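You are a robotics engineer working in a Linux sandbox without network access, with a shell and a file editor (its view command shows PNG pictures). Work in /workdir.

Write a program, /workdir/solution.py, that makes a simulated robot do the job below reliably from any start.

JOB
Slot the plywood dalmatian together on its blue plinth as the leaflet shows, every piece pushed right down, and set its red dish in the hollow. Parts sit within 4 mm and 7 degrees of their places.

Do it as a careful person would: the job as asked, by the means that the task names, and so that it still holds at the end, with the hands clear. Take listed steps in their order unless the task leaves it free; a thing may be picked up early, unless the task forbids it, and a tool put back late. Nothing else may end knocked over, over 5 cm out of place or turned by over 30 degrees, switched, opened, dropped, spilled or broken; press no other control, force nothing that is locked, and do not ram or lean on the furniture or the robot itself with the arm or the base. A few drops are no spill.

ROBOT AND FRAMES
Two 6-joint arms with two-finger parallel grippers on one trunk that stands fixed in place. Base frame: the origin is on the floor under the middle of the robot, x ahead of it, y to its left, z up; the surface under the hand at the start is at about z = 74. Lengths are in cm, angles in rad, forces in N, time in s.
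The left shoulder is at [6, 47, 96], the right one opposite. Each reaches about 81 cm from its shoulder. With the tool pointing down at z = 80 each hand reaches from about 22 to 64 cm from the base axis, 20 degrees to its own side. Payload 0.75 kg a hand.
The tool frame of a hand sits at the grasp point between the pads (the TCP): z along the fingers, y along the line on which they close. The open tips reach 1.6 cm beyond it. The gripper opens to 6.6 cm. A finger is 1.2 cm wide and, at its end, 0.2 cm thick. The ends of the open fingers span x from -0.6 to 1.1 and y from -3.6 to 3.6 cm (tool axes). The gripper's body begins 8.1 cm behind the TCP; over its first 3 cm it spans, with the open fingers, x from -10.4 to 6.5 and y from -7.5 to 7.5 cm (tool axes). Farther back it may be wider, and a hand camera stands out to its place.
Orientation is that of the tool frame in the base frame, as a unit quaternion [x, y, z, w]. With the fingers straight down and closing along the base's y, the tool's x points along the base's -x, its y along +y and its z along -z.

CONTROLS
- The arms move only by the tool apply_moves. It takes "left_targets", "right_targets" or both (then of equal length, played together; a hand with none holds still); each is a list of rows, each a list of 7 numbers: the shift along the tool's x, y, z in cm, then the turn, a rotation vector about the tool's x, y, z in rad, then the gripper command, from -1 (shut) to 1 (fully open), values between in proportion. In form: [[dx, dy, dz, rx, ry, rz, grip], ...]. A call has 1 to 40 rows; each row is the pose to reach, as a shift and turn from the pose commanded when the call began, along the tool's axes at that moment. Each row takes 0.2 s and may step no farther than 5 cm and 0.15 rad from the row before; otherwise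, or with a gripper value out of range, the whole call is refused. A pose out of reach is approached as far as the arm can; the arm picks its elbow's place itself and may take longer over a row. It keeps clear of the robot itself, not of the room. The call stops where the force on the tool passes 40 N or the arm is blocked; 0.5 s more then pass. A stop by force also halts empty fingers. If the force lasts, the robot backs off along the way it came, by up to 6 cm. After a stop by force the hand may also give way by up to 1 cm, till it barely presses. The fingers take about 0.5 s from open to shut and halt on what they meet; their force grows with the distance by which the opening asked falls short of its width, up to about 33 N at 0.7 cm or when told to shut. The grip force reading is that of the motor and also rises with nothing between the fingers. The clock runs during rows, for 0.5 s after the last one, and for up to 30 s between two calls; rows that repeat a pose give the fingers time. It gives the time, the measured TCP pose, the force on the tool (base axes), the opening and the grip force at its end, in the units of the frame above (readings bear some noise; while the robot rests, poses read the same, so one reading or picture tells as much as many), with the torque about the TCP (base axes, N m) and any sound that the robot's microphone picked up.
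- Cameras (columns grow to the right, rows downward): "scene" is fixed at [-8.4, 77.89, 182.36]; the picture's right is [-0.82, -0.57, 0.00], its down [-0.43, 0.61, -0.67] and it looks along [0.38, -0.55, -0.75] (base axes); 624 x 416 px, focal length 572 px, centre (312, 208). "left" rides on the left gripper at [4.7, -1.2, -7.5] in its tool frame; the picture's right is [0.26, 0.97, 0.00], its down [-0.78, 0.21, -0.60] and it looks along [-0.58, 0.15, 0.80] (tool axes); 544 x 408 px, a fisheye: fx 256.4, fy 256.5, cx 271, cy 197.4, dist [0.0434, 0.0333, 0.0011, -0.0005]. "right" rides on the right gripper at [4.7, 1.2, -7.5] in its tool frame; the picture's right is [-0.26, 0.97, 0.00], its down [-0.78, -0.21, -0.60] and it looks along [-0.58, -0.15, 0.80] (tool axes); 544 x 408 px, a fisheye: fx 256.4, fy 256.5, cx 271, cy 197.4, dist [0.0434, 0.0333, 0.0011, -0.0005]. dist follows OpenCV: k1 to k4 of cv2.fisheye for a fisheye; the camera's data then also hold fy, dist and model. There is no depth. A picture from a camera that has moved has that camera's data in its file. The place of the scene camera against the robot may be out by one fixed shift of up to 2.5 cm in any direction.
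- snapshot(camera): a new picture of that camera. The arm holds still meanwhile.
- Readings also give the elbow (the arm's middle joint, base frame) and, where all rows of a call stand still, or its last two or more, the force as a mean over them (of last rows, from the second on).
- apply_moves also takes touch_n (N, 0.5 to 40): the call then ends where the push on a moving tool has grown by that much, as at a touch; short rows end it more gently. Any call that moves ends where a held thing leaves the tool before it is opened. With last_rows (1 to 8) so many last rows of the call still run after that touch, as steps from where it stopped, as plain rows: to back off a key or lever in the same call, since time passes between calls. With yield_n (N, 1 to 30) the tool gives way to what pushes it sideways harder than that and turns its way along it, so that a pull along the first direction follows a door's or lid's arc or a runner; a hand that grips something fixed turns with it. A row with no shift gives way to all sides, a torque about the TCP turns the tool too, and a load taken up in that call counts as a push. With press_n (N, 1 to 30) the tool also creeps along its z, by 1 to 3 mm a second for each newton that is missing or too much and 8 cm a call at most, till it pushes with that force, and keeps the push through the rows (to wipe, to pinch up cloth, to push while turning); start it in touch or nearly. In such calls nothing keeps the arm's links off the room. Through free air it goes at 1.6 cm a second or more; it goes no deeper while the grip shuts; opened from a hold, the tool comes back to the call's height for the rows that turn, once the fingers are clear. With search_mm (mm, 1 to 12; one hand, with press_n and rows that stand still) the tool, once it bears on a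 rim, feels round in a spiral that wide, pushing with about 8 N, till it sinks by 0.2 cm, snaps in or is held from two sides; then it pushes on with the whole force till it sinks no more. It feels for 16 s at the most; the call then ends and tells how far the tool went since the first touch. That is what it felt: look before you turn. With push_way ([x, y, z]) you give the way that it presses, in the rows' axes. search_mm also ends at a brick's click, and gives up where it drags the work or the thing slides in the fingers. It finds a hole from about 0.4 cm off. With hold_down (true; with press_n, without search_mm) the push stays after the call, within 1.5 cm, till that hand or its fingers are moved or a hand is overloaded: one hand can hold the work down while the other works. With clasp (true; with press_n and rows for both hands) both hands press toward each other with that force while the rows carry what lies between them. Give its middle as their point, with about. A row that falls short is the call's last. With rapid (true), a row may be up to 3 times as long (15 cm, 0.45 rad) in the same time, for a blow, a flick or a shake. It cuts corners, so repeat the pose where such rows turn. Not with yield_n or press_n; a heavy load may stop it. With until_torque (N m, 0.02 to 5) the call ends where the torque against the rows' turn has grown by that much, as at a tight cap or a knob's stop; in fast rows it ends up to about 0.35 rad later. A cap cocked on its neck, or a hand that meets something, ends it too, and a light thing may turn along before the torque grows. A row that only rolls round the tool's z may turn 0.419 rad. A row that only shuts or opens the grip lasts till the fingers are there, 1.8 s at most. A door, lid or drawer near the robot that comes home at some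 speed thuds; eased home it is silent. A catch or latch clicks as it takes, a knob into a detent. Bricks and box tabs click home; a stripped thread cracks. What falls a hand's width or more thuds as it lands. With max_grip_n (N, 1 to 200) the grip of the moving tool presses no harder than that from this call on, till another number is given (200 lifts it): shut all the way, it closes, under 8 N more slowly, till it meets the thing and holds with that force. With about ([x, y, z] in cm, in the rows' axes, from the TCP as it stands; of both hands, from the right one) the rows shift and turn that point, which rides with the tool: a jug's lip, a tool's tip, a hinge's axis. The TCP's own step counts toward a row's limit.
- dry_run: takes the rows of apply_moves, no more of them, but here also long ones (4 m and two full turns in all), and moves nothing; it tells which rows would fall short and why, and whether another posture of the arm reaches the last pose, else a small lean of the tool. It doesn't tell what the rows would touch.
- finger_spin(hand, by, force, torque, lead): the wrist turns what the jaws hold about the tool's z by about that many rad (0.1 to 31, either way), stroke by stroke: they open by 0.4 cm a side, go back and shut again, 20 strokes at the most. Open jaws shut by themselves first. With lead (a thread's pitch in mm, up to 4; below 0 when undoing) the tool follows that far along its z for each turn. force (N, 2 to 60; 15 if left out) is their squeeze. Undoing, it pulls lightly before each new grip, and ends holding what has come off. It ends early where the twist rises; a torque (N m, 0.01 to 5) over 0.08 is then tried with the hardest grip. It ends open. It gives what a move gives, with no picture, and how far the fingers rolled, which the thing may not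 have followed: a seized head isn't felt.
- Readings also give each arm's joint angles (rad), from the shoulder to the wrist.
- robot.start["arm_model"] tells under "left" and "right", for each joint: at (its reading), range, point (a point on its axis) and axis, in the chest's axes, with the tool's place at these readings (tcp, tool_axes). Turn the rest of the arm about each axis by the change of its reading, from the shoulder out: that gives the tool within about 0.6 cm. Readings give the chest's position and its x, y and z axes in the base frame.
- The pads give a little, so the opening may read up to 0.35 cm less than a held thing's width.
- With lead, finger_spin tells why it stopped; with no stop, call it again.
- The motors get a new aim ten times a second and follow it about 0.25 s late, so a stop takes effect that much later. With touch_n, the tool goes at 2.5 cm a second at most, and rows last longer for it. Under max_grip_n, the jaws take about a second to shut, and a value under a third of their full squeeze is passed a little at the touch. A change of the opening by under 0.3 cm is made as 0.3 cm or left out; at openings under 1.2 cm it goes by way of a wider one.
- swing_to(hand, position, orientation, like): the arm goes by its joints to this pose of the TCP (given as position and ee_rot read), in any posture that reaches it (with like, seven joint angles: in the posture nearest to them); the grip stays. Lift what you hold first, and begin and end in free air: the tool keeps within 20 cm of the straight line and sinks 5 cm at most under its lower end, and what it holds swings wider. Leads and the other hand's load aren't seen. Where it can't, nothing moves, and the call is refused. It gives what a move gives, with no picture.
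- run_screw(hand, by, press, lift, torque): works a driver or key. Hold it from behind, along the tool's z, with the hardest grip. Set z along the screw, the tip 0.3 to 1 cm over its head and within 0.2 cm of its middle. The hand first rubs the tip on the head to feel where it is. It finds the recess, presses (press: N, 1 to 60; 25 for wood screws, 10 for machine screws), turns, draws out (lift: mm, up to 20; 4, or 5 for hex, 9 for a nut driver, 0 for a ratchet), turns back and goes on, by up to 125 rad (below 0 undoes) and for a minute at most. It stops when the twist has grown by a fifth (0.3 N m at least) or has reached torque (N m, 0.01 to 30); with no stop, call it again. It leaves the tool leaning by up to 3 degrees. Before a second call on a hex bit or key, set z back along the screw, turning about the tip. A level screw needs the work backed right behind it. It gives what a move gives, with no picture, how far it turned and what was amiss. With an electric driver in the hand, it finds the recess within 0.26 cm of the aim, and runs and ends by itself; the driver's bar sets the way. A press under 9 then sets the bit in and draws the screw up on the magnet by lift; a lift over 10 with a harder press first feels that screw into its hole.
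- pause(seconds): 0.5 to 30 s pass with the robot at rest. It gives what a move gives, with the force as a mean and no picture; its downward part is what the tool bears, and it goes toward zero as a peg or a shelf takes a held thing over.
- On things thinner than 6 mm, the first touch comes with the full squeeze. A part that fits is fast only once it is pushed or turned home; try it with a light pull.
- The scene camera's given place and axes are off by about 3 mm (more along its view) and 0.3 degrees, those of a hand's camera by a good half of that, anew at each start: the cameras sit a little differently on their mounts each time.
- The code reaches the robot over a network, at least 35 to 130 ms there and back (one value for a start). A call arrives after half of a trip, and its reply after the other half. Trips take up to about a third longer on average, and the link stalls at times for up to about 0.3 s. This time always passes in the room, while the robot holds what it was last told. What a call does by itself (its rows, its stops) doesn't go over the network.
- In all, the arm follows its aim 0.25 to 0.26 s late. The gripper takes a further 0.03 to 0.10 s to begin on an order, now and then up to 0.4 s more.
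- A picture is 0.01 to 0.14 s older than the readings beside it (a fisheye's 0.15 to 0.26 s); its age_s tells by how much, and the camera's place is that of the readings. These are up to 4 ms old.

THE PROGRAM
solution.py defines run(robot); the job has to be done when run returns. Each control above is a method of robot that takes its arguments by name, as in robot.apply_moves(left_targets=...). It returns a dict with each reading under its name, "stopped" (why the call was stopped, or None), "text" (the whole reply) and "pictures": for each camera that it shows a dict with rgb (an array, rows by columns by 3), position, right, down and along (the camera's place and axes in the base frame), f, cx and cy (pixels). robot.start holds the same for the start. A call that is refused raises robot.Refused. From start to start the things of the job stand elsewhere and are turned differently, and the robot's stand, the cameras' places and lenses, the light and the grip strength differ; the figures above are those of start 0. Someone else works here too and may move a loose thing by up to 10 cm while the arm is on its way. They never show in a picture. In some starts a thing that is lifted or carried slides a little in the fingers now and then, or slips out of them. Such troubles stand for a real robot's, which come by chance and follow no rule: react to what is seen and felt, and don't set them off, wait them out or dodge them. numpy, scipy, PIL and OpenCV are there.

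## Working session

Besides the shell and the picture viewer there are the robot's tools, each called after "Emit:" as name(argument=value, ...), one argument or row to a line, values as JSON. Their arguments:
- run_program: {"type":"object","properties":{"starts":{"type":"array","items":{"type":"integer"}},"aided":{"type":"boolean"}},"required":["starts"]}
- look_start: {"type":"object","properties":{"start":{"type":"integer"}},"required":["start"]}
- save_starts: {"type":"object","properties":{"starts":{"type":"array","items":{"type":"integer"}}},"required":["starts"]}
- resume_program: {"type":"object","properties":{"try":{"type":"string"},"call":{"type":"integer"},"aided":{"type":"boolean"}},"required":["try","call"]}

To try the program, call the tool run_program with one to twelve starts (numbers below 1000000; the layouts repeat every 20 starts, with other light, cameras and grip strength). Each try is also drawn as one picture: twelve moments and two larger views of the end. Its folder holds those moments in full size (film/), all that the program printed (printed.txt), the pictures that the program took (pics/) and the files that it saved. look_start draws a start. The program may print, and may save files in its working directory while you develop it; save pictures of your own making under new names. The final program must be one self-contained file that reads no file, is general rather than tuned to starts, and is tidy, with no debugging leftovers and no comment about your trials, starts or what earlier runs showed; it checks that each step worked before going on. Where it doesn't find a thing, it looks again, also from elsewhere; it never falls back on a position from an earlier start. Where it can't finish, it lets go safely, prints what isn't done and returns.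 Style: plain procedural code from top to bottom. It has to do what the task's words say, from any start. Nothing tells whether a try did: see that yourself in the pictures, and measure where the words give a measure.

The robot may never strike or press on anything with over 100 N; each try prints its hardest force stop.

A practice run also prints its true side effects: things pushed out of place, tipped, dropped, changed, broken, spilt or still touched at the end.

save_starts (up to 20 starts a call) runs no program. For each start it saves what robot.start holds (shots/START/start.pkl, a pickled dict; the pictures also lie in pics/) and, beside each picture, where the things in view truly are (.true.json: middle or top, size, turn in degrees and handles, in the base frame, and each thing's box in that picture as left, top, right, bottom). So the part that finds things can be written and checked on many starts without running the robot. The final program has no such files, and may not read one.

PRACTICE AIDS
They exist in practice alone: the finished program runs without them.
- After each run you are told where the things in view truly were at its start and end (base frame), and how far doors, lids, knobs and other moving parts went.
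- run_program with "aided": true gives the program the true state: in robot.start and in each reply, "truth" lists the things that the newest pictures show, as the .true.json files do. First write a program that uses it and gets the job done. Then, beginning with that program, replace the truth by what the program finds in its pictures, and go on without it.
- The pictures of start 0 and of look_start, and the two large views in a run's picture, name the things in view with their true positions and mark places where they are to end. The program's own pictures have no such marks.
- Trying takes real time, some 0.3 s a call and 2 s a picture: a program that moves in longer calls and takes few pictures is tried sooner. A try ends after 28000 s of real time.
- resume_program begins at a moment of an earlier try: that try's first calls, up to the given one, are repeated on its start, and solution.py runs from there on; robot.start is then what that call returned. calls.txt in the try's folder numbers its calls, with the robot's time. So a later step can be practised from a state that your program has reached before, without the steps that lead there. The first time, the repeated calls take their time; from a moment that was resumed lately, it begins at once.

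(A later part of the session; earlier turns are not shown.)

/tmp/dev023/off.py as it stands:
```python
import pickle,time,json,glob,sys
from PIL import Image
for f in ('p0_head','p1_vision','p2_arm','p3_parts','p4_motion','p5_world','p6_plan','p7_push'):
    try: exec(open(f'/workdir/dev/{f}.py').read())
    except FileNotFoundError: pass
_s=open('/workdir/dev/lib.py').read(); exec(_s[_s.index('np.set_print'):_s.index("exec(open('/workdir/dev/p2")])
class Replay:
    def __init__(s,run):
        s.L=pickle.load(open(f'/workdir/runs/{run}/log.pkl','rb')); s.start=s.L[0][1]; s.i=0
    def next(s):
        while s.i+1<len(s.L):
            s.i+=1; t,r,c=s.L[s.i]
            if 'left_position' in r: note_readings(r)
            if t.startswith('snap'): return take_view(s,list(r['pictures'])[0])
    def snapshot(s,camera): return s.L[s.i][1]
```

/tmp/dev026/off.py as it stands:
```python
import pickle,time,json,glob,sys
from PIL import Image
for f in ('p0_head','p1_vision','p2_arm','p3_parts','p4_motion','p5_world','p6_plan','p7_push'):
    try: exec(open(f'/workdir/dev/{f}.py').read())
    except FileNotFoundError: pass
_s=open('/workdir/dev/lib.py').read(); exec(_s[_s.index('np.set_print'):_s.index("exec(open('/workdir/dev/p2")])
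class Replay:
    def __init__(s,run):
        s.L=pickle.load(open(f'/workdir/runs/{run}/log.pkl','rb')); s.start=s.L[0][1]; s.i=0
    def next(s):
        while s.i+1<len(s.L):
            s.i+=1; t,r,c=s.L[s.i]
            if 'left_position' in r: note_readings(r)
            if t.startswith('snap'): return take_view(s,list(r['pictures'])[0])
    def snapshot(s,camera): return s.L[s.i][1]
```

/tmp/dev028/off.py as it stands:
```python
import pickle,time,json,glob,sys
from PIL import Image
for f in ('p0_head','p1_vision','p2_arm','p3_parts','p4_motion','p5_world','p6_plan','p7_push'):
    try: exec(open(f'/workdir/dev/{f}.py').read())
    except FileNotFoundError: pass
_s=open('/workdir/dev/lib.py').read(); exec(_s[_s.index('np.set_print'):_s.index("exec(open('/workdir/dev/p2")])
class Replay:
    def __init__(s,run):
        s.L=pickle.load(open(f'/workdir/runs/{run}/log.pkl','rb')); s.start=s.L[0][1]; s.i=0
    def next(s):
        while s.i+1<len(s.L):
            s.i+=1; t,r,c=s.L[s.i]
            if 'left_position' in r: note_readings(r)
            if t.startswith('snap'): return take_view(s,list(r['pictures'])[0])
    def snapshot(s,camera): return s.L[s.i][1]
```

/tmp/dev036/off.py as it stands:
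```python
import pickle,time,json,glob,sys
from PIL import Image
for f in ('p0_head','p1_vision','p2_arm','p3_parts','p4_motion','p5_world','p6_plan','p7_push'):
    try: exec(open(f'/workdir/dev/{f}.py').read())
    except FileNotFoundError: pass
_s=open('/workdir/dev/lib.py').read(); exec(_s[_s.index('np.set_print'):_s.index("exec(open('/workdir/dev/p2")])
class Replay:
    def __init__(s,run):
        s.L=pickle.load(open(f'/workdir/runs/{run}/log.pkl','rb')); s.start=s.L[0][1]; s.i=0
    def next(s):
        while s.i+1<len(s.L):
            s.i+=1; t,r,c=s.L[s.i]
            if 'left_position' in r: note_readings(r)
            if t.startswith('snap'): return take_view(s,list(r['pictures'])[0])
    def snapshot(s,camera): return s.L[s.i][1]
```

```bash
cat /tmp/v1.py; cat /tmp/hb.py | head -80
```

```text
# start, sunk, swing, level cm, upright cm, degrees, handicap
SLIDES = [('pose', 0, 0, 0.1, 0.1, 1.5, 0), ('grasped', 0, 0, 0.1, 0.1, 1.5, 0.02),
          ('grasped', 0.35, 0, 0.08, 0.2, 2, 0.03), ('grasped', 0.7, 0, 0.08, 0.2, 2, 0.04),
          ('pose', 0, 0, 0.1, 0.1, 6, 0.08), ('pose', 0, 0, 0.15, 0.5, 6, 0.12),
          ('pose', 0, 0, 0.8, 0.8, 12, 0.18), ('grasped', 0, -40, 0.5, 0.5, 7.5, 0.18), ('grasped', 0, 40, 0.5, 0.5, 7.5, 0.18)]
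def held_fit(view,name,piece,bodies,k,tool,camera):
    best=(0,None,-1)
    level = tool @ PINCH @ pose(rotation=turn('y', np.degrees(np.arctan2(-tool[2, 0], -tool[2, 2]))))
    assert abs(level[2,0])<1e-3
    for n,(start, sunk, swing, across, down, degrees, handicap) in enumerate(SLIDES):
        if best[0] > (0.3 if swing else 0.97 - handicap):
            break
        bodies[k] = (bodies[k][0], level @ pose((0, 0, sunk), turn('y', swing)) @ inv(level) @ tool @ piece[start])
        sigma = np.r_[across, 0.1, down, np.radians([2 if name == 'dish' else 0.5, degrees, 0.5])]
        result = fit(view, camera, np.zeros(6), bodies, [k], [(level, [k], sigma)], degrees > 2)
        best = max(best, (share_found(result, [k], 12) - handicap, result, n), key=lambda item: item[0])
    if best[0] > 0.5:
        piece['pose'] = inv(tool) @ best[1]['bodies'][k][1]
    return best[0],best[2]
# benchmark of see_held: hb.py variant.py out.pkl [all]
import os; os.environ['OMP_NUM_THREADS']='1'; os.environ['OPENBLAS_NUM_THREADS']='1'
exec(open('/workdir/dev/off.py').read())
from multiprocessing import Pool
cv2.setNumThreads(1)
def DEBUG(*a): pass
PINCH=pose((0.4,0,0.8))
exec(open(sys.argv[1]).read())
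H=pickle.load(open('/tmp/held2.pkl','rb'))
E={}
for it in H: E.setdefault((it['run'],it['episode']),[]).append(it)
def truth_off(it,P):
    sh=SHAPES[it['kind']]; mid=(sh['low']+sh['high'])/2; T=it['tool']@P
    ty=it['tool'][:3,1]; up=np.array([0,0,1.]); h=np.cross(ty,up); d=it['centre']-apply(T,mid)
    p=np.degrees(np.arcsin(np.cross(up,T[:3,1])@ty))
    return d@h,d[2],it['tilt']-abs(p)
def slid(its):
    o=np.array([truth_off(it,it['grasped']) for it in its if 'tool' in it])
    return len(o)>1 and (np.percentile(o[:,1],30)<-0.25 or np.percentile(np.abs(o[:,2]),70)>2.5)
keys=[k for k in E if sum('tool' in it for it in E[k])>1]
S=[k for k in keys if slid(E[k])]; N=[k for k in keys if k not in S][::1 if len(sys.argv)>3 else 4]
WORLD.update(front=0,back=np.inf)
def one(key):
    its=E[key]; piece={'pose':its[0]['grasped'],'grasped':its[0]['grasped']}; rows=[]
    for it in its[:7]:
        f=it['f']; rgb=np.zeros((408,544,3),np.uint8); x0,y0,c=it['crop']; rgb[y0:y0+c.shape[0],x0:x0+c.shape[1]]=c
        view=make_view(dict(it['pic'],rgb=rgb),f['mount'],f['opening']); m=np.zeros((408,544),bool); m[y0:y0+c.shape[0],x0:x0+c.shape[1]]=True; view['free']&=m
        info=held_fit(view,it['kind'],piece,[(SHAPES[n],T) for n,T in f['bodies']],it['k'],f['camera']@inv(f['mount']),f['camera'])
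        if 'tool' in it: rows.append((it['i'],*truth_off(it,piece['pose']),*truth_off(it,piece['grasped']),*info))
    return key,its[0]['kind'],np.array(rows)
R=Pool(2).map(one,S+N,1); pickle.dump((R,len(S)),open(sys.argv[2],'wb'))
for name,part in (('slid',R[:len(S)]),('still',R[len(S):])):
    a=np.abs(np.concatenate([r[2][1:5] for r in part if r[2].ndim==2 and len(r[2])>1]))
    print(name,len(part),len(a),'lateral',np.percentile(a[:,1],[50,80,90,97]),'>0.25:',round((a[:,1]>0.25).mean(),3),'vertical',np.percentile(a[:,2],[50,90,97]),'rot',np.percentile(a[:,3],[50,90,97]),'| grasped lateral',np.percentile(a[:,4],[50,90]))
```

```bash
cd /workdir/dev; sed -n 330,643p p8_build.py
```

```text
def past_rims(name, board):
    """The height under which a piece has surely passed all rims."""
    return min(rims_of(name, board)[-1] - 0.23, 0.9 if 'legs' in name else 0.7)


def lowest(name, board):
    """How low a piece is pressed. The bone is left to slide the last bit, as a push on it would tip the head."""
    return 0.15 if (name, board) == ('bone', 'plinth') else -0.5


def can_set(name, board, seat):
    """Whether the hand still holds the piece, and so that it has the reach and the room to set it there."""
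    hand, others = hand_for(name), cloud_now()
    tools = [tool_for(name, board, seat, height) for height in (0, rims_of(name, board)[0] + 0.35)]
    turned = np.linalg.norm(gap(PIECES[name]['grip'], inv(PIECES[name]['pose']))[3:])
    return (holding(name) and turned < np.radians(25 if board == 'plinth' else 60)
            and arm_room(hand, tools[0], others) > -0.5 and spare_reach(hand, np.array(tools)).min() > -0.3)


def aim(robot, name, board, seat, most_misfit=1.6):
    """Looks at the held piece and at what it slots into. Gives its seat as that now stands, or None."""
    hand, receivers = hand_for(name), STEPS[name][2] if board == 'plinth' else ()
    if not holding(name):
        return None
    view = take_view(robot, hand)
    see_held(view, name)
    result = see_board(view, board, receivers)
    if result is None:
        DEBUG('  dog None', view)
        return None
    if not can_set(name, board, seat):
        DEBUG('  CANNOT SET', view)
        return None
    if any(PIECES[other]['amiss'] and (result['found'][other] < 0.5 or misfit(other) > most_misfit)
           for other in receivers):
        DEBUG('  RECEIVER AMISS', view)
        return None
    shifts = [apply(result['poses'][other] @ inv(PIECES[other]['seat']), point) - point
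              for other, point in zip(receivers, apply(seat, joint_points(name)))]
    DEBUG('  dog', view, result, np.array(shifts).ravel()[:, None].T, off_goal(name, board, seat).ravel()[:, None].T, [round(float(result['found'][o]),2) for o in receivers])
    return pose(np.minimum(np.mean(shifts, 0), (np.inf, np.inf, 0))) @ seat if shifts else seat


def lower(robot, name, board, goal, top, bottom):
    """Lowers the held piece step by step. Gives the height at which it caught on something, or None."""
    hand, reached = hand_for(name), top
    for height in np.linspace(top, bottom, int(np.ceil((top - bottom) / 0.85)) + 1)[1:]:
        for attempt in range(3):
            before = reached
            target = np.clip(reached - 0.9, lowest(name, board) - 0.3, height) if attempt else height
            glide(robot, hand, tool_for(name, board, goal, target), held_points(name), free=False)
            if attempt or name == 'backbone':
                see_held(take_view(robot, hand), name)
            reached = off_goal(name, board, goal)[:, 2].max()
            DEBUG('down', target, off_goal(name, board, goal).ravel()[:, None].T, FORCE(hand))
            if reached < height + 0.25 or ARMS[hand]['force'][2] > CATCH_FORCE or (attempt and reached > before - 0.2):
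                break
        if reached > height + 0.25 or not holding(name):
            return reached
    return None


def feel_round(robot, hand):
    """Presses the held thing lightly on the rim that it stands on, and feels round until it sinks."""
    arm = ARMS[hand]
    reply = robot.apply_moves(**{hand + '_targets': [[0, 0, 0, 0, 0, 0, -1]] * 2}, press_n=6, search_mm=4,
                              push_way=(-arm['read'][2, :3]).tolist())
    note_readings(reply)
    forget_command(arm)
    if not reply['stopped']:
        # The spiral leaves the command off to one side; a stop at a touch brings it back to the hand.
        go(robot, hand, raised(tool_now(hand), -1.5), 0.3, free=False, touch_n=2)


def press_home(robot, name, board, goal):
    glide(robot, hand_for(name), tool_for(name, board, goal, lowest(name, board)), held_points(name), free=False)
    DEBUG('press', off_goal(name, board, goal).ravel()[:, None].T, FORCE(hand_for(name)))


def ease_off(robot, name, board, goal):
    """Takes the load off the piece, so that neither it nor the hand springs aside when the fingers open."""
    hand, points = hand_for(name), held_points(name)
    eased = tool_for(name, board, goal, off_goal(name, board, goal)[:, 2].max() + 0.12)
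    glide(robot, hand, eased, points, free=False)
    settle(robot, hand, eased, points, 0.1, 4, free=False)
    DEBUG('relaxed', off_goal(name, board, goal).ravel()[:, None].T, FORCE(hand))


def feed(robot, name, board, seat):
    """Feeds the held piece past one rim after the other and presses it home. Tells whether it may be let go."""
    hand, piece, rims = hand_for(name), PIECES[name], rims_of(name, board)
    travel(robot, hand, within_reach(hand, tool_for(name, board, seat, rims[0] + 2.2)))
    goal, height = aim(robot, name, board, seat), rims[0] + 0.35
    if goal is None or np.abs(off_goal(name, board, goal)[:, :2]).max() > 3:
        return False
    glide(robot, hand, tool_for(name, board, goal, height), held_points(name))
    while piece['misses'] < len(AIMS):
        goal = aim(robot, name, board, seat, 0.95 if height < rims[0] else 1.6)
        if goal is None:
            return False
        goal = pose(np.r_[AIMS[piece['misses']], 0]) @ goal
        settle(robot, hand, tool_for(name, board, goal, height), held_points(name), 0.09, 5, hop=0.7)
        DEBUG('settled', height, off_goal(name, board, goal).ravel()[:, None].T, len(LOG))
        below = max([rim + 0.3 for rim in rims if rim + 0.7 < height] + [0])
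        caught = lower(robot, name, board, goal, height, max(below, lowest(name, board)))
        if caught is None and below > 0:
            height = below
            continue
        low = max(past_rims(name, board), rims[-1] - 0.7 if piece['misses'] > 1 else 0)
        if name == 'dish' and caught is not None and caught > low and holding(name):
            feel_round(robot, hand)
            DEBUG('FELT', caught, off_goal(name, board, goal).mean(0))
            caught = off_goal(name, board, goal)[:, 2].mean()
        if caught is None or caught < low:
            press_home(robot, name, board, goal)
            goal = aim(robot, name, board, seat)
            if goal is None or np.abs(off_goal(name, board, goal)[:, :2]).max() > 0.55:
                DEBUG('BESIDE')
                return False
            caught = off_goal(name, board, goal)[:, 2].max()
            if caught < low:
                ease_off(robot, name, board, pose((goal[0, 3] - seat[0, 3], 0, 0)) @ seat)
                return True
            DEBUG('NOT HOME', caught)
        DEBUG('MISS', caught)
        piece['misses'], height = piece['misses'] + 1, max(caught, rims[-1]) + 0.35
        glide(robot, hand, tool_for(name, board, goal, height), held_points(name), hop=0.7, free=False)
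    return False


def let_go(robot, name, board, seat):
    """Opens the fingers and draws them up off the piece."""
    hand, grip = hand_for(name), inv(PIECES[name]['pose'])
    set_grip(robot, hand, clearing(name))
    PIECES[name].update(on=board, pose=seat, amiss=False)
    go(robot, hand, raised(tool_now(hand), lift_clear(name, grip) + 1), 0.7, free=False)


def set_on(robot, name, board, seat):
    """Slots the held piece into the plinth or its rack and lets go. Tells whether it went in."""
    hand, piece = hand_for(name), PIECES[name]
    piece['misses'] = 0
    for _ in range(3):
        if piece['misses'] == len(AIMS) or not can_set(name, board, seat):
            break
        take_turn(robot, hand)
        if feed(robot, name, board, seat):
            let_go(robot, name, board, seat)
            return True
        if not (holding(name) and regain(robot, hand, board, 7)):
            break
    return False


def put_back(robot, name):
    """Returns the held piece to its rack. If it won't go into its slot, it is set down on it."""
    hand = hand_for(name)
    rack, place = hand + ' rack', racked(hand + ' rack', name)
    DEBUG('PUT BACK', name)
    if set_on(robot, name, rack, place):
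        return
    if holding(name):
        T = leaned_in(hand, board_pose(rack) @ place @ PIECES[name]['grip'])
        travel(robot, hand, within_reach(hand, raised(T, 5)))
        go(robot, hand, T, 0.5, free=False, touch_n=7)
        let_go(robot, name, rack, place)
    DEBUG('LOST', name, len(LOG), tool_now(hand)[:3, 3])
    PIECES[name]['on'] = None


# ---------------------------------------------------------------- the job

def fetch(robot, name):
    """Readies the plinth for a piece and lifts the piece from its rack. Tells whether the arm can get it there."""
    piece, way = PIECES[name], arrange(robot, name)
    DEBUG('=====', name, way and (way['tilt'], round(float(way['reach']), 1), way['grip'][:3, 3]), LAST['clock'], len(LOG))
    if way is None:
        return False
    piece.update(grip=way['grip'], seat=way['seat'])
    if not inspect(robot, name):
        piece['on'] = None
    elif spare_reach(hand_for(name), pose_of(name) @ way['grip']) > -2 and pick(robot, name):
        put_back(robot, name)
    return True


def set_upright(robot, name, press):
    """Pinches a set piece and brings it, with what it carries, squarely to its seat."""
    hand, piece, seat = hand_for(name), PIECES[name], PIECES[name]['seat']
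    stack, load = next(with_load(base) for base in STEPS if name in with_load(base)), with_load(name)[1:]
    aside = (apply(piece['pose'] @ piece['grip'], FINGERTIP) - apply(seat @ piece['grip'], FINGERTIP))[1]
    if not grasp(robot, name):
        return
    for other in load:
        PIECES[other].update(on=hand, pose=piece['pose'] @ inv(seat) @ PIECES[other]['seat'])
    if press:
        press_home(robot, name, 'plinth', seat)
    for _ in range(2):
        aim(robot, name, 'plinth', seat)
        # What leans springs back a little, so it is taken a little past upright.
        T = tool_for(name, 'plinth', pose((0, -0.3 * aside, 0)) @ seat, 0.1)
        settle(robot, hand, T, held_points(name), 0.08, free=False)
        DEBUG('upright', off_goal(name, 'plinth', seat).ravel()[:, None].T, aside)
    for other in set(stack) - {name}:
        PIECES[other].update(on='plinth', pose=PIECES[other]['seat'])
    let_go(robot, name, 'plinth', seat)


def straighten(robot, name):
    """Pushes a piece on the plinth squarely down, or lifts it if it stands on a rim. Tells whether that can be done."""
    piece, grip = PIECES[name], regrip(name)
    height = off_goal(name, 'plinth', piece['seat'])[:, 2].max()
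    lift = name in ('dish', 'bone') or height > past_rims(name, 'plinth')
    DEBUG('STRAIGHTEN', name, off_seat(name, piece['pose']), fault(name), lift, grip is not None and grip[:3, 3])
    if grip is None or (lift and any(name in STEPS[other][2] for other in pieces_on('plinth'))):
        return False
    piece['grip'] = grip
    set_grip(robot, hand_for(name), clearing(name))
    if lift:
        pick(robot, name)
    else:
        set_upright(robot, name, height > 0.12)
    return True


def recover(robot, name):
    """Looks for a lost piece in its seat, then in its rack, or for the dish all round. Tells whether it was found."""
    piece, rack = PIECES[name], hand_for(name) + ' rack'
    piece.update(on='plinth', pose=piece['seat'])
    if inspect(robot, name):
        return True
    piece.update(on=None, done=False)
    if name != 'dish':
        piece.update(on=rack, pose=racked(rack, name))
        if not inspect(robot, name):
            piece['on'] = None
    elif any(spot_dish(view) for hand in HANDS[::-1] for view in look_round(robot, hand, VIEWPOINTS)):
        for board, place in (('plinth', piece['seat']), (rack, racked(rack, name))):
            if np.linalg.norm((board_pose(board) @ place - pose_of(name))[:3, 3] * (1, 1, 0.7)) < 1:
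                piece.update(on=board, pose=place)
    return piece['on'] is not None


def advance(robot, name):
    """Does the next thing that a piece needs. Tells whether there was anything left to try."""
    piece = PIECES[name]
    if piece['on'] is None:
        return recover(robot, name)
    if piece['on'] in (*RACKS, 'table'):
        return fetch(robot, name)
    if piece['on'] in HANDS:
        if not set_on(robot, name, 'plinth', piece['seat']):
            put_back(robot, name)
    elif not inspect(robot, name):
        piece['on'] = None
    elif fault(name) < piece['allowed']:
        piece.update(pose=piece['seat'], done=True, amiss=False)
    else:
        piece.update(allowed=min(piece['allowed'] + 0.1, 0.85), amiss=True)
        return straighten(robot, name)
    return True


def undone():
    return [name for name in STEPS if PIECES[name]['amiss'] or not PIECES[name]['done']]


def assemble(robot):
    """Works through the leaflet, going back to any piece that has been disturbed since it was set."""
    passed_over = set()
    while set(undone()) - passed_over:
        name = (pieces_on('left') + pieces_on('right') + [name for name in undone() if name not in passed_over])[0]
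        piece = PIECES[name]
        STEP(name)  # DEBUG
        piece['tries'] += 1
        if (piece['tries'] > 20 and piece['on'] not in HANDS) or not advance(robot, name):
            DEBUG('FAILED', name, piece['on'], piece['done'])
            if not (piece['done'] or is_set(name)):
                return
            piece.update(on='plinth', pose=piece['seat'], done=True, amiss=True)
            passed_over.add(name)


def review(robot):
    """Looks the dog over from both sides; if it doesn't show, each piece is in doubt. Tells whether all is well."""
    DEBUG('##### review', len(LOG) - 1)
    fits = [see_board(view, 'plinth') for hand in HANDS for view in look_round(robot, hand, VIEWPOINTS[1:3])]
    for result in fits: DEBUG('review', result, result and {n: (round(float(result['found'][n]), 2), round(float(fault(n)), 1)) for n in result['found']})
    if not any(fits):
        for piece in PIECES.values():
            piece['amiss'] = True
    return not undone()


def build(robot):
    start_arms(robot.start)
    start_world()
    try:
        if survey(robot):
            assemble(robot)
            for _ in range(3):
                if not all(piece['done'] for piece in PIECES.values()) or review(robot):
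                    break
                assemble(robot)
        else:
            print('Not found:', ', '.join(board for board in BOARDS if board not in WORLD['known']))
    except robot.Refused as refusal:
        print('The robot refused a move:', refusal)
    for name in pieces_on('left') + pieces_on('right'):
        put_back(robot, name)
    for hand in HANDS:
        park(robot, hand)
    print('Not done: ' + ', '.join(undone()) if undone() else 'The dog is built and its dish is set.')
    DEBUG('DONE', undone(), LAST['clock'])
```

```bash
cd /workdir/dev; cat p4_motion.py; cat ed.py; cat mk.sh; cat t4.py tlog.py
```

```text
# ---------------------------------------------------------------- moving the soft arms

FULL_OPENING = 6.6
FRICTION_LAG = np.array([5, 12, 5, 3, 3, 5]) * 1e-3
LEAST_MOVE = np.array([1.5, 2, 2, 3, 3, 3]) * 1e-3
JOINT_NOISE = np.array([2, 2.5, 5, 3, 4, 3]) * 1e-3
STIFFNESS = np.array([63, 200, 200, 40, 70, 20]) * 100


def note_readings(reply):
    for hand in HANDS:
        arm = ARMS[hand]
        arm['read'] = pose(reply[hand + '_position'], Rot.from_quat(reply[hand + '_ee_rot']).as_matrix())
        arm['q'] = joints_for(hand, arm['read'])
        arm['opening'], arm['force'] = reply[hand + '_gripper_width'], reply[hand + '_force']


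def start_arms(start):
    """Each joint rests off its command by a sag, and by a lag against the way it moved: 'trail' learns both."""
    for hand in HANDS:
        ARMS[hand] = {'grip': FULL_OPENING, 'trail': np.c_[np.zeros(6), FRICTION_LAG], 'residue': np.eye(4),
                      'trail doubt': np.tile(np.diag([8e-3, 2e-3]) ** 2, (6, 1, 1)), 'way': np.zeros(6),
                      'midplane': 0.0}
    note_readings(start)
    for arm in ARMS.values():
        arm['command'] = arm['q'].copy()


def learn_trail(arm, moved, travel):
    arm['trail doubt'] += np.diag([1.2e-2, 2e-3]) ** 2 * min(travel, 0.5) + np.diag([8e-4, 2e-4]) ** 2
    for j in np.nonzero(moved)[0]:
        h, P = np.array([1, -arm['way'][j]]), arm['trail doubt'][j]
        gain = P @ h / (h @ P @ h + JOINT_NOISE[j] ** 2)
        arm['trail'][j] += gain * (arm['q'][j] - arm['command'][j] - h @ arm['trail'][j])
        P -= np.outer(gain, h @ P)
    arm['trail'][:, 1] = np.clip(arm['trail'][:, 1], 0.6 * FRICTION_LAG, 1.7 * FRICTION_LAG)


def forget_command(arm):
    """After a move that the robot ended in its own way, the command lies somewhere near the readings."""
    arm['command'], arm['trail'][:, 0] = arm['q'].copy(), 0
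    arm['trail doubt'][:, 0, 0] += 12e-3 ** 2


def send(robot, hand, commands, **options):
    """Plays these joint commands, split into rows that are short enough. Tells whether they ran to their end."""
    arm = ARMS[hand]
    rows = [arm['command']]
    for q in commands:
        d = gap(chain(hand, rows[-1])[0], chain(hand, q)[0])
        n = int(max(np.linalg.norm(d[:3]) / 4, np.linalg.norm(d[3:]) / 0.12)) + 1
        rows += list(np.linspace(rows[-1], q, n + 1)[1:])
    grip = float(np.clip(2 * arm['grip'] / FULL_OPENING - 1, -1, 1))
    for first in range(1, len(rows), 40):
        base = chain(hand, arm['command'])[0]
        targets = [gap(base, chain(hand, q)[0]).tolist() + [grip] for q in rows[first:first + 40]]
        reply = robot.apply_moves(**{hand + '_targets': targets}, **options)
        note_readings(reply)
        arm['command'] = rows[first:first + 40][-1]
        if reply['stopped'] or 'as far as' in reply['text']:
            forget_command(arm)
            return False
    return True


def follow(robot, hand, path, free=True, **options):
    """Moves the joints through these readings, leading each joint by its sag and lag."""
    arm = ARMS[hand]
    sag, lag = arm['trail'].T
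    begin = last = arm['q']
    commands, slid = [arm['command']], np.zeros(6)
    for q in path:
        moves = np.abs(q - last) > LEAST_MOVE
        way = np.where(moves, np.sign(q - last), arm['way'])
        lead = np.where(moves, way * lag - sag, commands[-1] - last)
        if (way != arm['way']).any():
            commands.append(np.where(way != arm['way'], last + lead, commands[-1]))
        slid = np.where(way == arm['way'], slid, 0) + moves * np.abs(q - last)
        last, arm['way'] = np.where(moves, q, last), way
        commands.append(np.where(moves, q + lead, commands[-1]))
    arrived = send(robot, hand, commands[1:] + commands[-1:], **options)
    if arrived and free:
        slid = np.minimum(slid, np.abs(arm['q'] - begin) + 0.02 * (len(path) > 1))
        learn_trail(arm, slid > 3e-3, np.abs(arm['q'] - begin)[:3].sum())
    return arrived


def shove(robot, hand, path):
    """Moves the joints through these readings against a load, adding what level force the fingertips need."""
    arm, force = ARMS[hand], np.zeros(2)
    sag, lag = arm['trail'].T
    for q in path + path[-1:] * 2:
        T, points, axes = chain(hand, q)
        lever = np.cross(axes, apply(T, FINGERTIP) - points)[:, :2]
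        give = lever / STIFFNESS[:, None]
        arm['way'] = np.where(np.abs(q - arm['q']) > LEAST_MOVE, np.sign(q - arm['q']), arm['way'])
        command = q + arm['way'] * lag - sag + give @ force
        if not send(robot, hand, list(np.linspace(arm['command'], command, 4)[1:]) + [command]):
            return
        miss = apply(T, FINGERTIP) - apply(arm['read'], FINGERTIP)
        force += 0.8 * np.linalg.solve(lever.T @ give + 0.06 * np.eye(2), miss[:2])
        DEBUG('   shove', miss, force, FORCE(hand))
        stuck = max(np.linalg.norm(force), np.linalg.norm(arm['force'])) > 24 or abs(miss[2]) > 1.1
        if stuck or (q is path[-1] and np.linalg.norm(miss[:2]) < 0.3):
            return


def set_grip(robot, hand, opening, **options):
    ARMS[hand]['grip'] = opening
    send(robot, hand, [ARMS[hand]['command']], **options)
def sub(f,a,b):
    f='/workdir/dev/'+f; s=open(f).read(); assert s.count(a)==1,(f,a,s.count(a)); open(f,'w').write(s.replace(a,b))
def cut(f,a,b,new):
    f='/workdir/dev/'+f; s=open(f).read(); assert s.count(a)==1,(f,a,s.count(a)); i=s.index(a); j=s.index(b,i+1) if b else len(s); open(f,'w').write(s[:i]+new+s[j:])
cd /workdir/dev; cat p0_head.py p1_vision.py p2_arm.py p3_parts.py p4_motion.py p5_world.py p6_plan.py $(ls p7_*.py 2>/dev/null) p8_build.py tlog.py $1 > ../solution.py; python3 -m py_compile ../solution.py

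CURRENT=[None]
def STEP(name):
    if CURRENT[0]!=name:
        CURRENT[0]=name
        pickle.dump((ARMS,WORLD,PIECES),open(f'state_{len(LOG)-1}.pkl','wb'))
        DEBUG('#####',name,len(LOG)-1)
main=build


import pickle, time, traceback
np.set_printoptions(precision=2,suppress=True,linewidth=200)
LOG=[]; OUT=open('debug.txt','w'); LAST={}; FITS=[]
def DEBUG(*a):
    out=[]
    for x in a:
        if isinstance(x,dict) and 'picture' in x: out.append(f'#{len(LOG)-1}')
        elif isinstance(x,dict) and 'hits' in x:
            out.append(f"[{int(x['hits'].sum())}/{int(x['count'].sum())}]")
        elif isinstance(x,np.ndarray) and x.shape==(6,): out.append(str(x*[1,1,1,57.3,57.3,57.3]))
        elif isinstance(x,float): out.append(f'{x:.2f}')
        else: out.append(str(x))
    print(*out,file=OUT,flush=True)
_fit=fit
def fit(view,camera,sigma,bodies,wanted,loose=(),search=True):
    r=_fit(view,camera,sigma,bodies,wanted,loose,search)
    names={id(s):n for n,s in SHAPES.items()}
    FITS.append(dict(i=len(LOG)-1,hand=view.get('hand'),pivot=view['pivot'],mount=ARMS[view['hand']]['mount'],opening=ARMS[view['hand']]['opening'],camera=camera,sigma=sigma,bodies=[(names[id(s)],T) for s,T in bodies],wanted=list(wanted),loose=list(loose),search=search,pixel=r.get('pixel'),hit=r.get('hit'),hits=r['hits'],count=r['count'],out=r['camera']))
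    return r
def FORCE(h): return LAST[h+'_force']
def TRUTH(robot,name=None):
    r=robot.r.snapshot(camera='scene')
    return [(t['name'],t['centre'],t['yaw'],t['tilt']) for t in r.get('truth',[]) if name is None or t['name'].split()[-1] in name]
class Spy:
    def __init__(s,robot): s.r=robot; s.start=robot.start; s.Refused=robot.Refused; LOG.append(('start',dict(robot.start),{})); s.tag=''
    def __getattr__(s,name):
        f=getattr(s.r,name)
        def g(**kw):
            r=f(**kw); LOG.append(('snap '+s.tag if name=='snapshot' else name,dict(r),{h:ARMS[h]['command'].copy() for h in ARMS}))
            if name!='snapshot': LAST.update(r)
            if name=='apply_moves':
                odd=[l for l in r['text'].split('\n') if ': [' not in l and 'width' not in l and 'grasp_force' not in l and 'clock' not in l and 'stops so far' not in l]
                if odd: DEBUG('NOTE',len(LOG)-1,r['stopped'],odd)
            return r
        return g
def run(robot):
    try: main(Spy(robot))
    except Exception: DEBUG(traceback.format_exc())
    finally: pickle.dump(LOG,open('log.pkl','wb')); pickle.dump(FITS,open('fits.pkl','wb'))
```

```bash
cd /workdir/dev; cat p6_plan.py
```

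```text
# ---------------------------------------------------------------- reach and room

JOINT_RANGE = np.array([(-3, 3), (-1.7, 1.7), (0, 2.8), (-2.8, 2.8), (0.25, 2.1), (-2.9, 2.9)])
HAND_BOXES = [((2.8, -3.5, -11), (7.0, 3.5, -6.8)), ((-10.4, -7.5, -11.1), (6.5, 7.5, -8.1)),
              ((-5, -5, -25), (5, 5, -11))]
FINGER_BOXES = [((-0.25, -0.55, 0.9), (1.05, 0.55, 1.7)), ((-0.7, -1, -0.3), (1.35, 1, 0.9)),
                ((-1.3, -1.55, -1.7), (1.7, 1.55, -0.3)), ((-1.8, -2.1, -3.2), (2.1, 2.1, -1.7)),
                ((-2.8, -3.6, -8.1), (2.8, 3.6, -3.2))]
FOREARM_RADIUS = 4.5
OUT_OF_REACH = 300
CORNERS = np.array([(x, y, z) for x in (0, 1) for y in (0, 1) for z in (0, 1)])


def raised(T, cm):
    return pose((0, 0, cm)) @ T


def spare_reach(hand, T):
    """How much farther the arm could stretch at this pose, or these poses; negative if a joint can't do it."""
    q = joints_to(hand, T)
    spare = spare_room(hand, T @ inv(nudge(WORLD['x'][BLOCK[hand]][6:])))
    return np.where(((q > JOINT_RANGE[:, 0]) & (q < JOINT_RANGE[:, 1])).all(-1), spare, np.minimum(spare, 0) - 5)


def outer_points(kind):
    shape = SHAPES[kind]
    if kind in ('plinth', 'rack'):
        u, v = np.meshgrid(*np.linspace(shape['low'], shape['high'], 16).T[:2])
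        return np.c_[u.ravel(), v.ravel(), np.full(u.size, shape['high'][2])]
    line = along_outline(shape['outline'], 0.8)[0]
    return np.c_[line, np.full(len(line), 1.2 if kind == 'dish' else 0)]


OUTER_POINTS = {kind: outer_points(kind) for kind in SHAPES}


def cloud_of(placed):
    """Points on these (name, pose) pairs."""
    return np.concatenate([apply(T, OUTER_POINTS[kind_of(name)]) for name, T in placed] + [[(0, 0, -999)]])


def cloud_now():
    return cloud_of([(name, pose_of(name)) for name in things()])


def finger_boxes(opening):
    return [(np.add(low, (0, -opening / 2, 0)), np.add(high, (0, opening / 2, 0))) for low, high in FINGER_BOXES]


def distance(T, boxes, cloud):
    """The least distance from these boxes, given in the frame T, to the points."""
    low, high = np.array(boxes, float).transpose(1, 0, 2)
    points = apply(inv(T), cloud)[:, None]
    beyond = np.maximum(low - points, points - high)
    return (np.linalg.norm(np.maximum(beyond, 0), axis=2) + np.minimum(beyond.max(2), 0)).min()


def off_leaflet(points):
    return 0.9 * (WORLD['back'] - points[..., 0]) + 0.43 * (points[..., 2] - TABLE_Z)


def room(T, boxes, cloud):
    """The least distance from these boxes, given in the frame T, to the points, the table and the leaflet."""
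    corners = apply(T, np.concatenate([low + CORNERS * np.subtract(high, low) for low, high in boxes]))
    return min(distance(T, boxes, cloud), corners[:, 2].min() - TABLE_Z, off_leaflet(corners).min())


def arm_room(hand, T, cloud, boxes=()):
    """The room round the forearm, the hand's body and these further boxes, were the tool at T."""
    elbow, wrist = chain(hand, joints_for(hand, T))[1][2:4]
    along = np.clip((cloud - elbow) @ (wrist - elbow) / FOREARM ** 2, 0, 1)
    forearm = np.linalg.norm(cloud - elbow - along[:, None] * (wrist - elbow), axis=1).min() - FOREARM_RADIUS
    return min(forearm, room(T, HAND_BOXES + list(boxes), cloud))


def room_now(hand, T, cloud):
    """The room round the arm and what it holds, were the tool at T."""
    least = arm_room(hand, T, cloud, finger_boxes(max(ARMS[hand]['opening'], ARMS[hand]['grip'])))
    for name in pieces_on(hand):
        shape = SHAPES[kind_of(name)]
        least = min(least, room(T @ PIECES[name]['pose'], [(shape['low'], shape['high'])], cloud))
    return least


def shadowed(cloud):
    """The points and others straight below them: what a hand that comes from above has to keep clear of."""
    return np.concatenate([cloud - (0, 0, depth) for depth in np.arange(0, 22, 2)])


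def within_reach(hand, T):
    """The pose, drawn level toward the shoulder as far as the arm needs."""
    T = T.copy()
    for _ in range(60):
        if spare_stretch(hand, T) > 0.7:
            break
        T[:2, 3] -= 0.5 * unit(wrist_of(hand, T)[:2])
    return T


def leaned_in(hand, T):
    """The pose, leaned about the fingertips toward the shoulder by the few degrees that the arm may need."""
    tip = pose(apply(T, FINGERTIP))
    for _ in range(6):
        if min(spare_reach(hand, T), spare_reach(hand, raised(T, 4))) > 0.8:
            break
        axis = np.cross(unit(wrist_of(hand, T) * (1, 1, 0)), (0, 0, 1))
        T = tip @ nudge(np.r_[0, 0, 0, np.radians(axis)]) @ inv(tip) @ T
    return T


def clear_above(hand, T, cm):
    """The lowest pose, at least this far above T, that the arm reaches with room round the hand."""
    cloud = cloud_now()
    for height in cm + np.arange(12):
        above = within_reach(hand, raised(T, height))
        if arm_room(hand, above, cloud, finger_boxes(ARMS[hand]['grip'])) > -0.3:
            break
    return above


def straight(hand, A, B, step=2.0):
    """Joint readings along the straight line from one true pose of the tool to another."""
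    d = gap(A, B)
    n = int(max(np.linalg.norm(d[:3]) / step, np.linalg.norm(d[3:]) / 0.1)) + 1
    return [joints_to(hand, A @ nudge(d * k / n)) for k in range(1, n + 1)]


def go(robot, hand, T, step=2.0, **options):
    return follow(robot, hand, straight(hand, tool_now(hand), T, step), **options)


def travel(robot, hand, goal):
    """Goes up, across and down to the goal, as low as keeps the hand and its load clear of things."""
    start, cloud = tool_now(hand), cloud_now()
    ends = [(T[:2, 3], room_now(hand, T, cloud)) for T in (start, goal)]
    best = (np.inf, None)
    for rise in (0, 2, 4, 7, 10, 14, 18):
        A, B = (within_reach(hand, raised(T, max(start[2, 3], goal[2, 3]) + rise - T[2, 3])) for T in (start, goal))
        a, b = joints_to(hand, A), joints_to(hand, B)
        n = int(max(np.abs(b - a)[:3].max() / 0.06, np.abs(b - a).max() / 0.11)) + 1
        path = straight(hand, start, A) + list(np.linspace(a, b, n + 1)[1:]) + straight(hand, B, goal)
        path, lack = list(np.minimum(path, JOINT_RANGE[:, 1])), 0
        for q in path + list(np.add(path[1:], path[:-1]) / 2):
            T = true_tool(hand, q)
            wanted = min([2.5] + [there - 0.3 + 0.6 * np.linalg.norm(T[:2, 3] - at) for at, there in ends])
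            lack += max(wanted - room_now(hand, T, cloud), 0) ** 2
        best = min(best, (lack + rise / 50, path), key=lambda item: item[0])
        if lack < 0.05:
            break
    if best[0] > 1: DEBUG('TIGHT', hand, best[0], [round(float(e[1]), 1) for e in ends], len(LOG))
    arrived = follow(robot, hand, best[1])
    if arrived and np.linalg.norm(gap(goal, tool_now(hand))[:3]) > 1.2:
        go(robot, hand, goal)
    return np.linalg.norm(gap(goal, tool_now(hand))[:3]) < 1.5


def approach(robot, hand, T, near):
    """Travels to a pose unless the tool is already near it."""
    if np.linalg.norm(gap(T, tool_now(hand)) * (1, 1, 1, 8, 8, 8)) > near:
        travel(robot, hand, T)


def glide(robot, hand, T, points, hop=0.0, **options):
    """A short slow move that brings these points of the tool where they are with the tool at T.

    A slight turn is left as it is. With a hop the tool comes from that far above, so that its joints go on
    without turning back when it is lowered next.
    """
    now, pivot = tool_now(hand), pose(np.mean(points, 0))
    d = gap(now @ pivot, T @ pivot)
    allowed = 0.015 / np.ptp(points, axis=0).max(initial=2)
    d[3:] *= np.clip(1 - allowed / max(np.linalg.norm(d[3:]), 1e-9), 0, 1)
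    T = now @ pivot @ nudge(d) @ inv(pivot)
    path = straight(hand, now, raised(T, hop), 0.6 if hop else 0.25)
    return follow(robot, hand, path + (straight(hand, raised(T, hop), T, 0.25) if hop else []), **options)


def settle(robot, hand, T, points, tolerance, tries=4, **options):
    """Corrects until these points of the tool are within the tolerance of where they are with the tool at T."""
    for attempt in range(tries):
        miss = apply(T, points) - apply(tool_now(hand), points)
        blocked = miss[:, 2].max() < -0.4 and ARMS[hand]['force'][2] > 12
        if blocked or np.abs(miss * (1, 1, 0.4)).max() < tolerance * (1 + attempt / tries):
            return
        glide(robot, hand, T, points, **options)


# ---------------------------------------------------------------- choosing grips

def grips_for(name, table=GRIPS):
    """Poses of the tool in the piece's own axes, each with its tilt."""
    if name == 'dish':
        tools = [(leaning((0, 0, 0.35), bearing, tilt), tilt) for bearing in range(0, 360, 20) for tilt in (10, 20, 30)]
    else:
        grips = table[kind_of(name)]
        grips = grips if name in LENGTHWISE else grips + [(-u, v, -way) for u, v, way in grips]
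        tools = [(pose(rotation=UPRIGHT.T) @ leaning((u, 0, v), 90 - 90 * way, tilt), tilt)
                 for u, v, way in grips for tilt in range(5, 55, 5)]
    return [(T @ pose(-FINGERTIP), tilt) for T, tilt in tools]


def set_later(name):
    """Points on the pieces that stand on the plinth and come after this one in the leaflet."""
    return cloud_of([(other, pose_of(other)) for other in list(STEPS)[list(STEPS).index(name) + 1:] if is_set(other)])


def lift_clear(name, grip):
    """How far above its grip the hand has to be for the fingertips to clear the piece and those set later beside it."""
    top = 1.2 if name == 'dish' else SHAPES[kind_of(name)]['high'][1]
    tip = apply(grip, FINGERTIP)[2 if name == 'dish' else 1]
    later = set_later(name) - apply(pose_of(name) @ grip, FINGERTIP)
    return later[np.hypot(*later[:, :2].T) < 5, 2].max(initial=top - tip - 1.5) + 2.5


def ways_to_place(name):
    """The grips that suit both the rack and the dog so far, each with the piece's seat on the plinth."""
    hand, order = hand_for(name), list(STEPS)
    earlier = order[:order.index(name)]
    on_rack = cloud_of([(other, pose_of(other)) for other in things([hand + ' rack']) if other not in earlier + [name]])
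    on_dog = cloud_of([(other, seated(other)) for other in earlier] + [('plinth', np.eye(4))])
    around = cloud_of([(other, pose_of(other)) for other in things() if other not in (name, PIECES[name]['on'])])
    boxes = HAND_BOXES + FINGER_BOXES[3:]
    ways = []
    for grip, tilt in grips_for(name):
        T = pose_of(name) @ grip
        reach = min(spare_reach(hand, T), spare_reach(hand, raised(T, lift_clear(name, grip))))
        free = min(room(T, boxes, on_rack), distance(T, HAND_BOXES, cloud_of([(name, pose_of(name))])))
        finger_room = distance(T, finger_boxes(FULL_OPENING), shadowed(around)) if name == 'dish' else np.inf
        free = min(free, finger_room, 5 - 20 * abs(T[2, 1]))
        for way in range(0, 360, 20) if name == 'dish' else (1,) if name in LENGTHWISE else (1, -1):
            seat = seated(name, way)
            if free > 0.5 and reach > -1.5 and distance(seat @ grip, boxes, on_dog) > 0.5:
                ways.append({'grip': grip, 'seat': seat, 'tilt': tilt, 'reach': max(reach, 1 + reach / 3),
                             'room': finger_room})
    return ways


def regrip(name):
    """A grip on a set piece that the arm reaches clear of the pieces set after it, or None."""
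    hand, later, best = hand_for(name), shadowed(set_later(name)), (-0.3, None)
    others = np.r_[later, cloud_of([(other, pose_of(other)) for other in things() if other != name])]
    for grip, tilt in [(PIECES[name]['grip'], 25)] + (grips_for(name, LATE_GRIPS) if name in LATE_GRIPS else []):
        T = pose_of(name) @ grip
        reach = spare_reach(hand, T)
        free = min(room(T, finger_boxes(clearing(name)), later), arm_room(hand, T, others), reach / 4, 0.6)
        if reach > 0:
            best = max(best, (free - abs(tilt - 25) / 100, grip), key=lambda item: item[0])
    return best[1]


def strain(name, way, plinth, spare=spare_reach):
    """How hard a way of placing the piece is for the arm, with the plinth at this pose or these poses."""
    reach = way['reach']
    for height in (0, JOINTS[kind_of(name)][1][0] + 1.2):
        reach = np.minimum(reach, spare(hand_for(name), plinth @ raised(way['seat'] @ way['grip'], height)))
    return (12 * np.exp(-np.maximum(reach, 0) / 2) + (OUT_OF_REACH - 20 * np.minimum(reach, 0)) * (reach < 0.5)
            + abs(way['tilt'] - 25) / 10 + 0.4 * max(15 - way['tilt'], 0) + 0.1 * abs(way['grip'][0, 3]))


def best_way(name):
    """The grip and seat that the arm reaches with most ease and room, or None."""
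    hand, plinth, best = hand_for(name), board_pose('plinth'), (OUT_OF_REACH, None)
    racks, dog = (cloud_of([(other, pose_of(other)) for other in things(boards) if other != name])
                  for boards in (RACKS, ['plinth']))
    for cost, way in sorted(((strain(name, way, plinth), way) for way in ways_to_place(name)), key=lambda item: item[0]):
        if cost > best[0]:
            break
        free = min(way['room'], arm_room(hand, plinth @ way['seat'] @ way['grip'], racks),
                   arm_room(hand, pose_of(name) @ way['grip'], shadowed(dog)))
        if free > 0.3:
            best = min(best, (cost + 4 * max(2.5 - free, 0), way), key=lambda item: item[0])
    return best[1]
```

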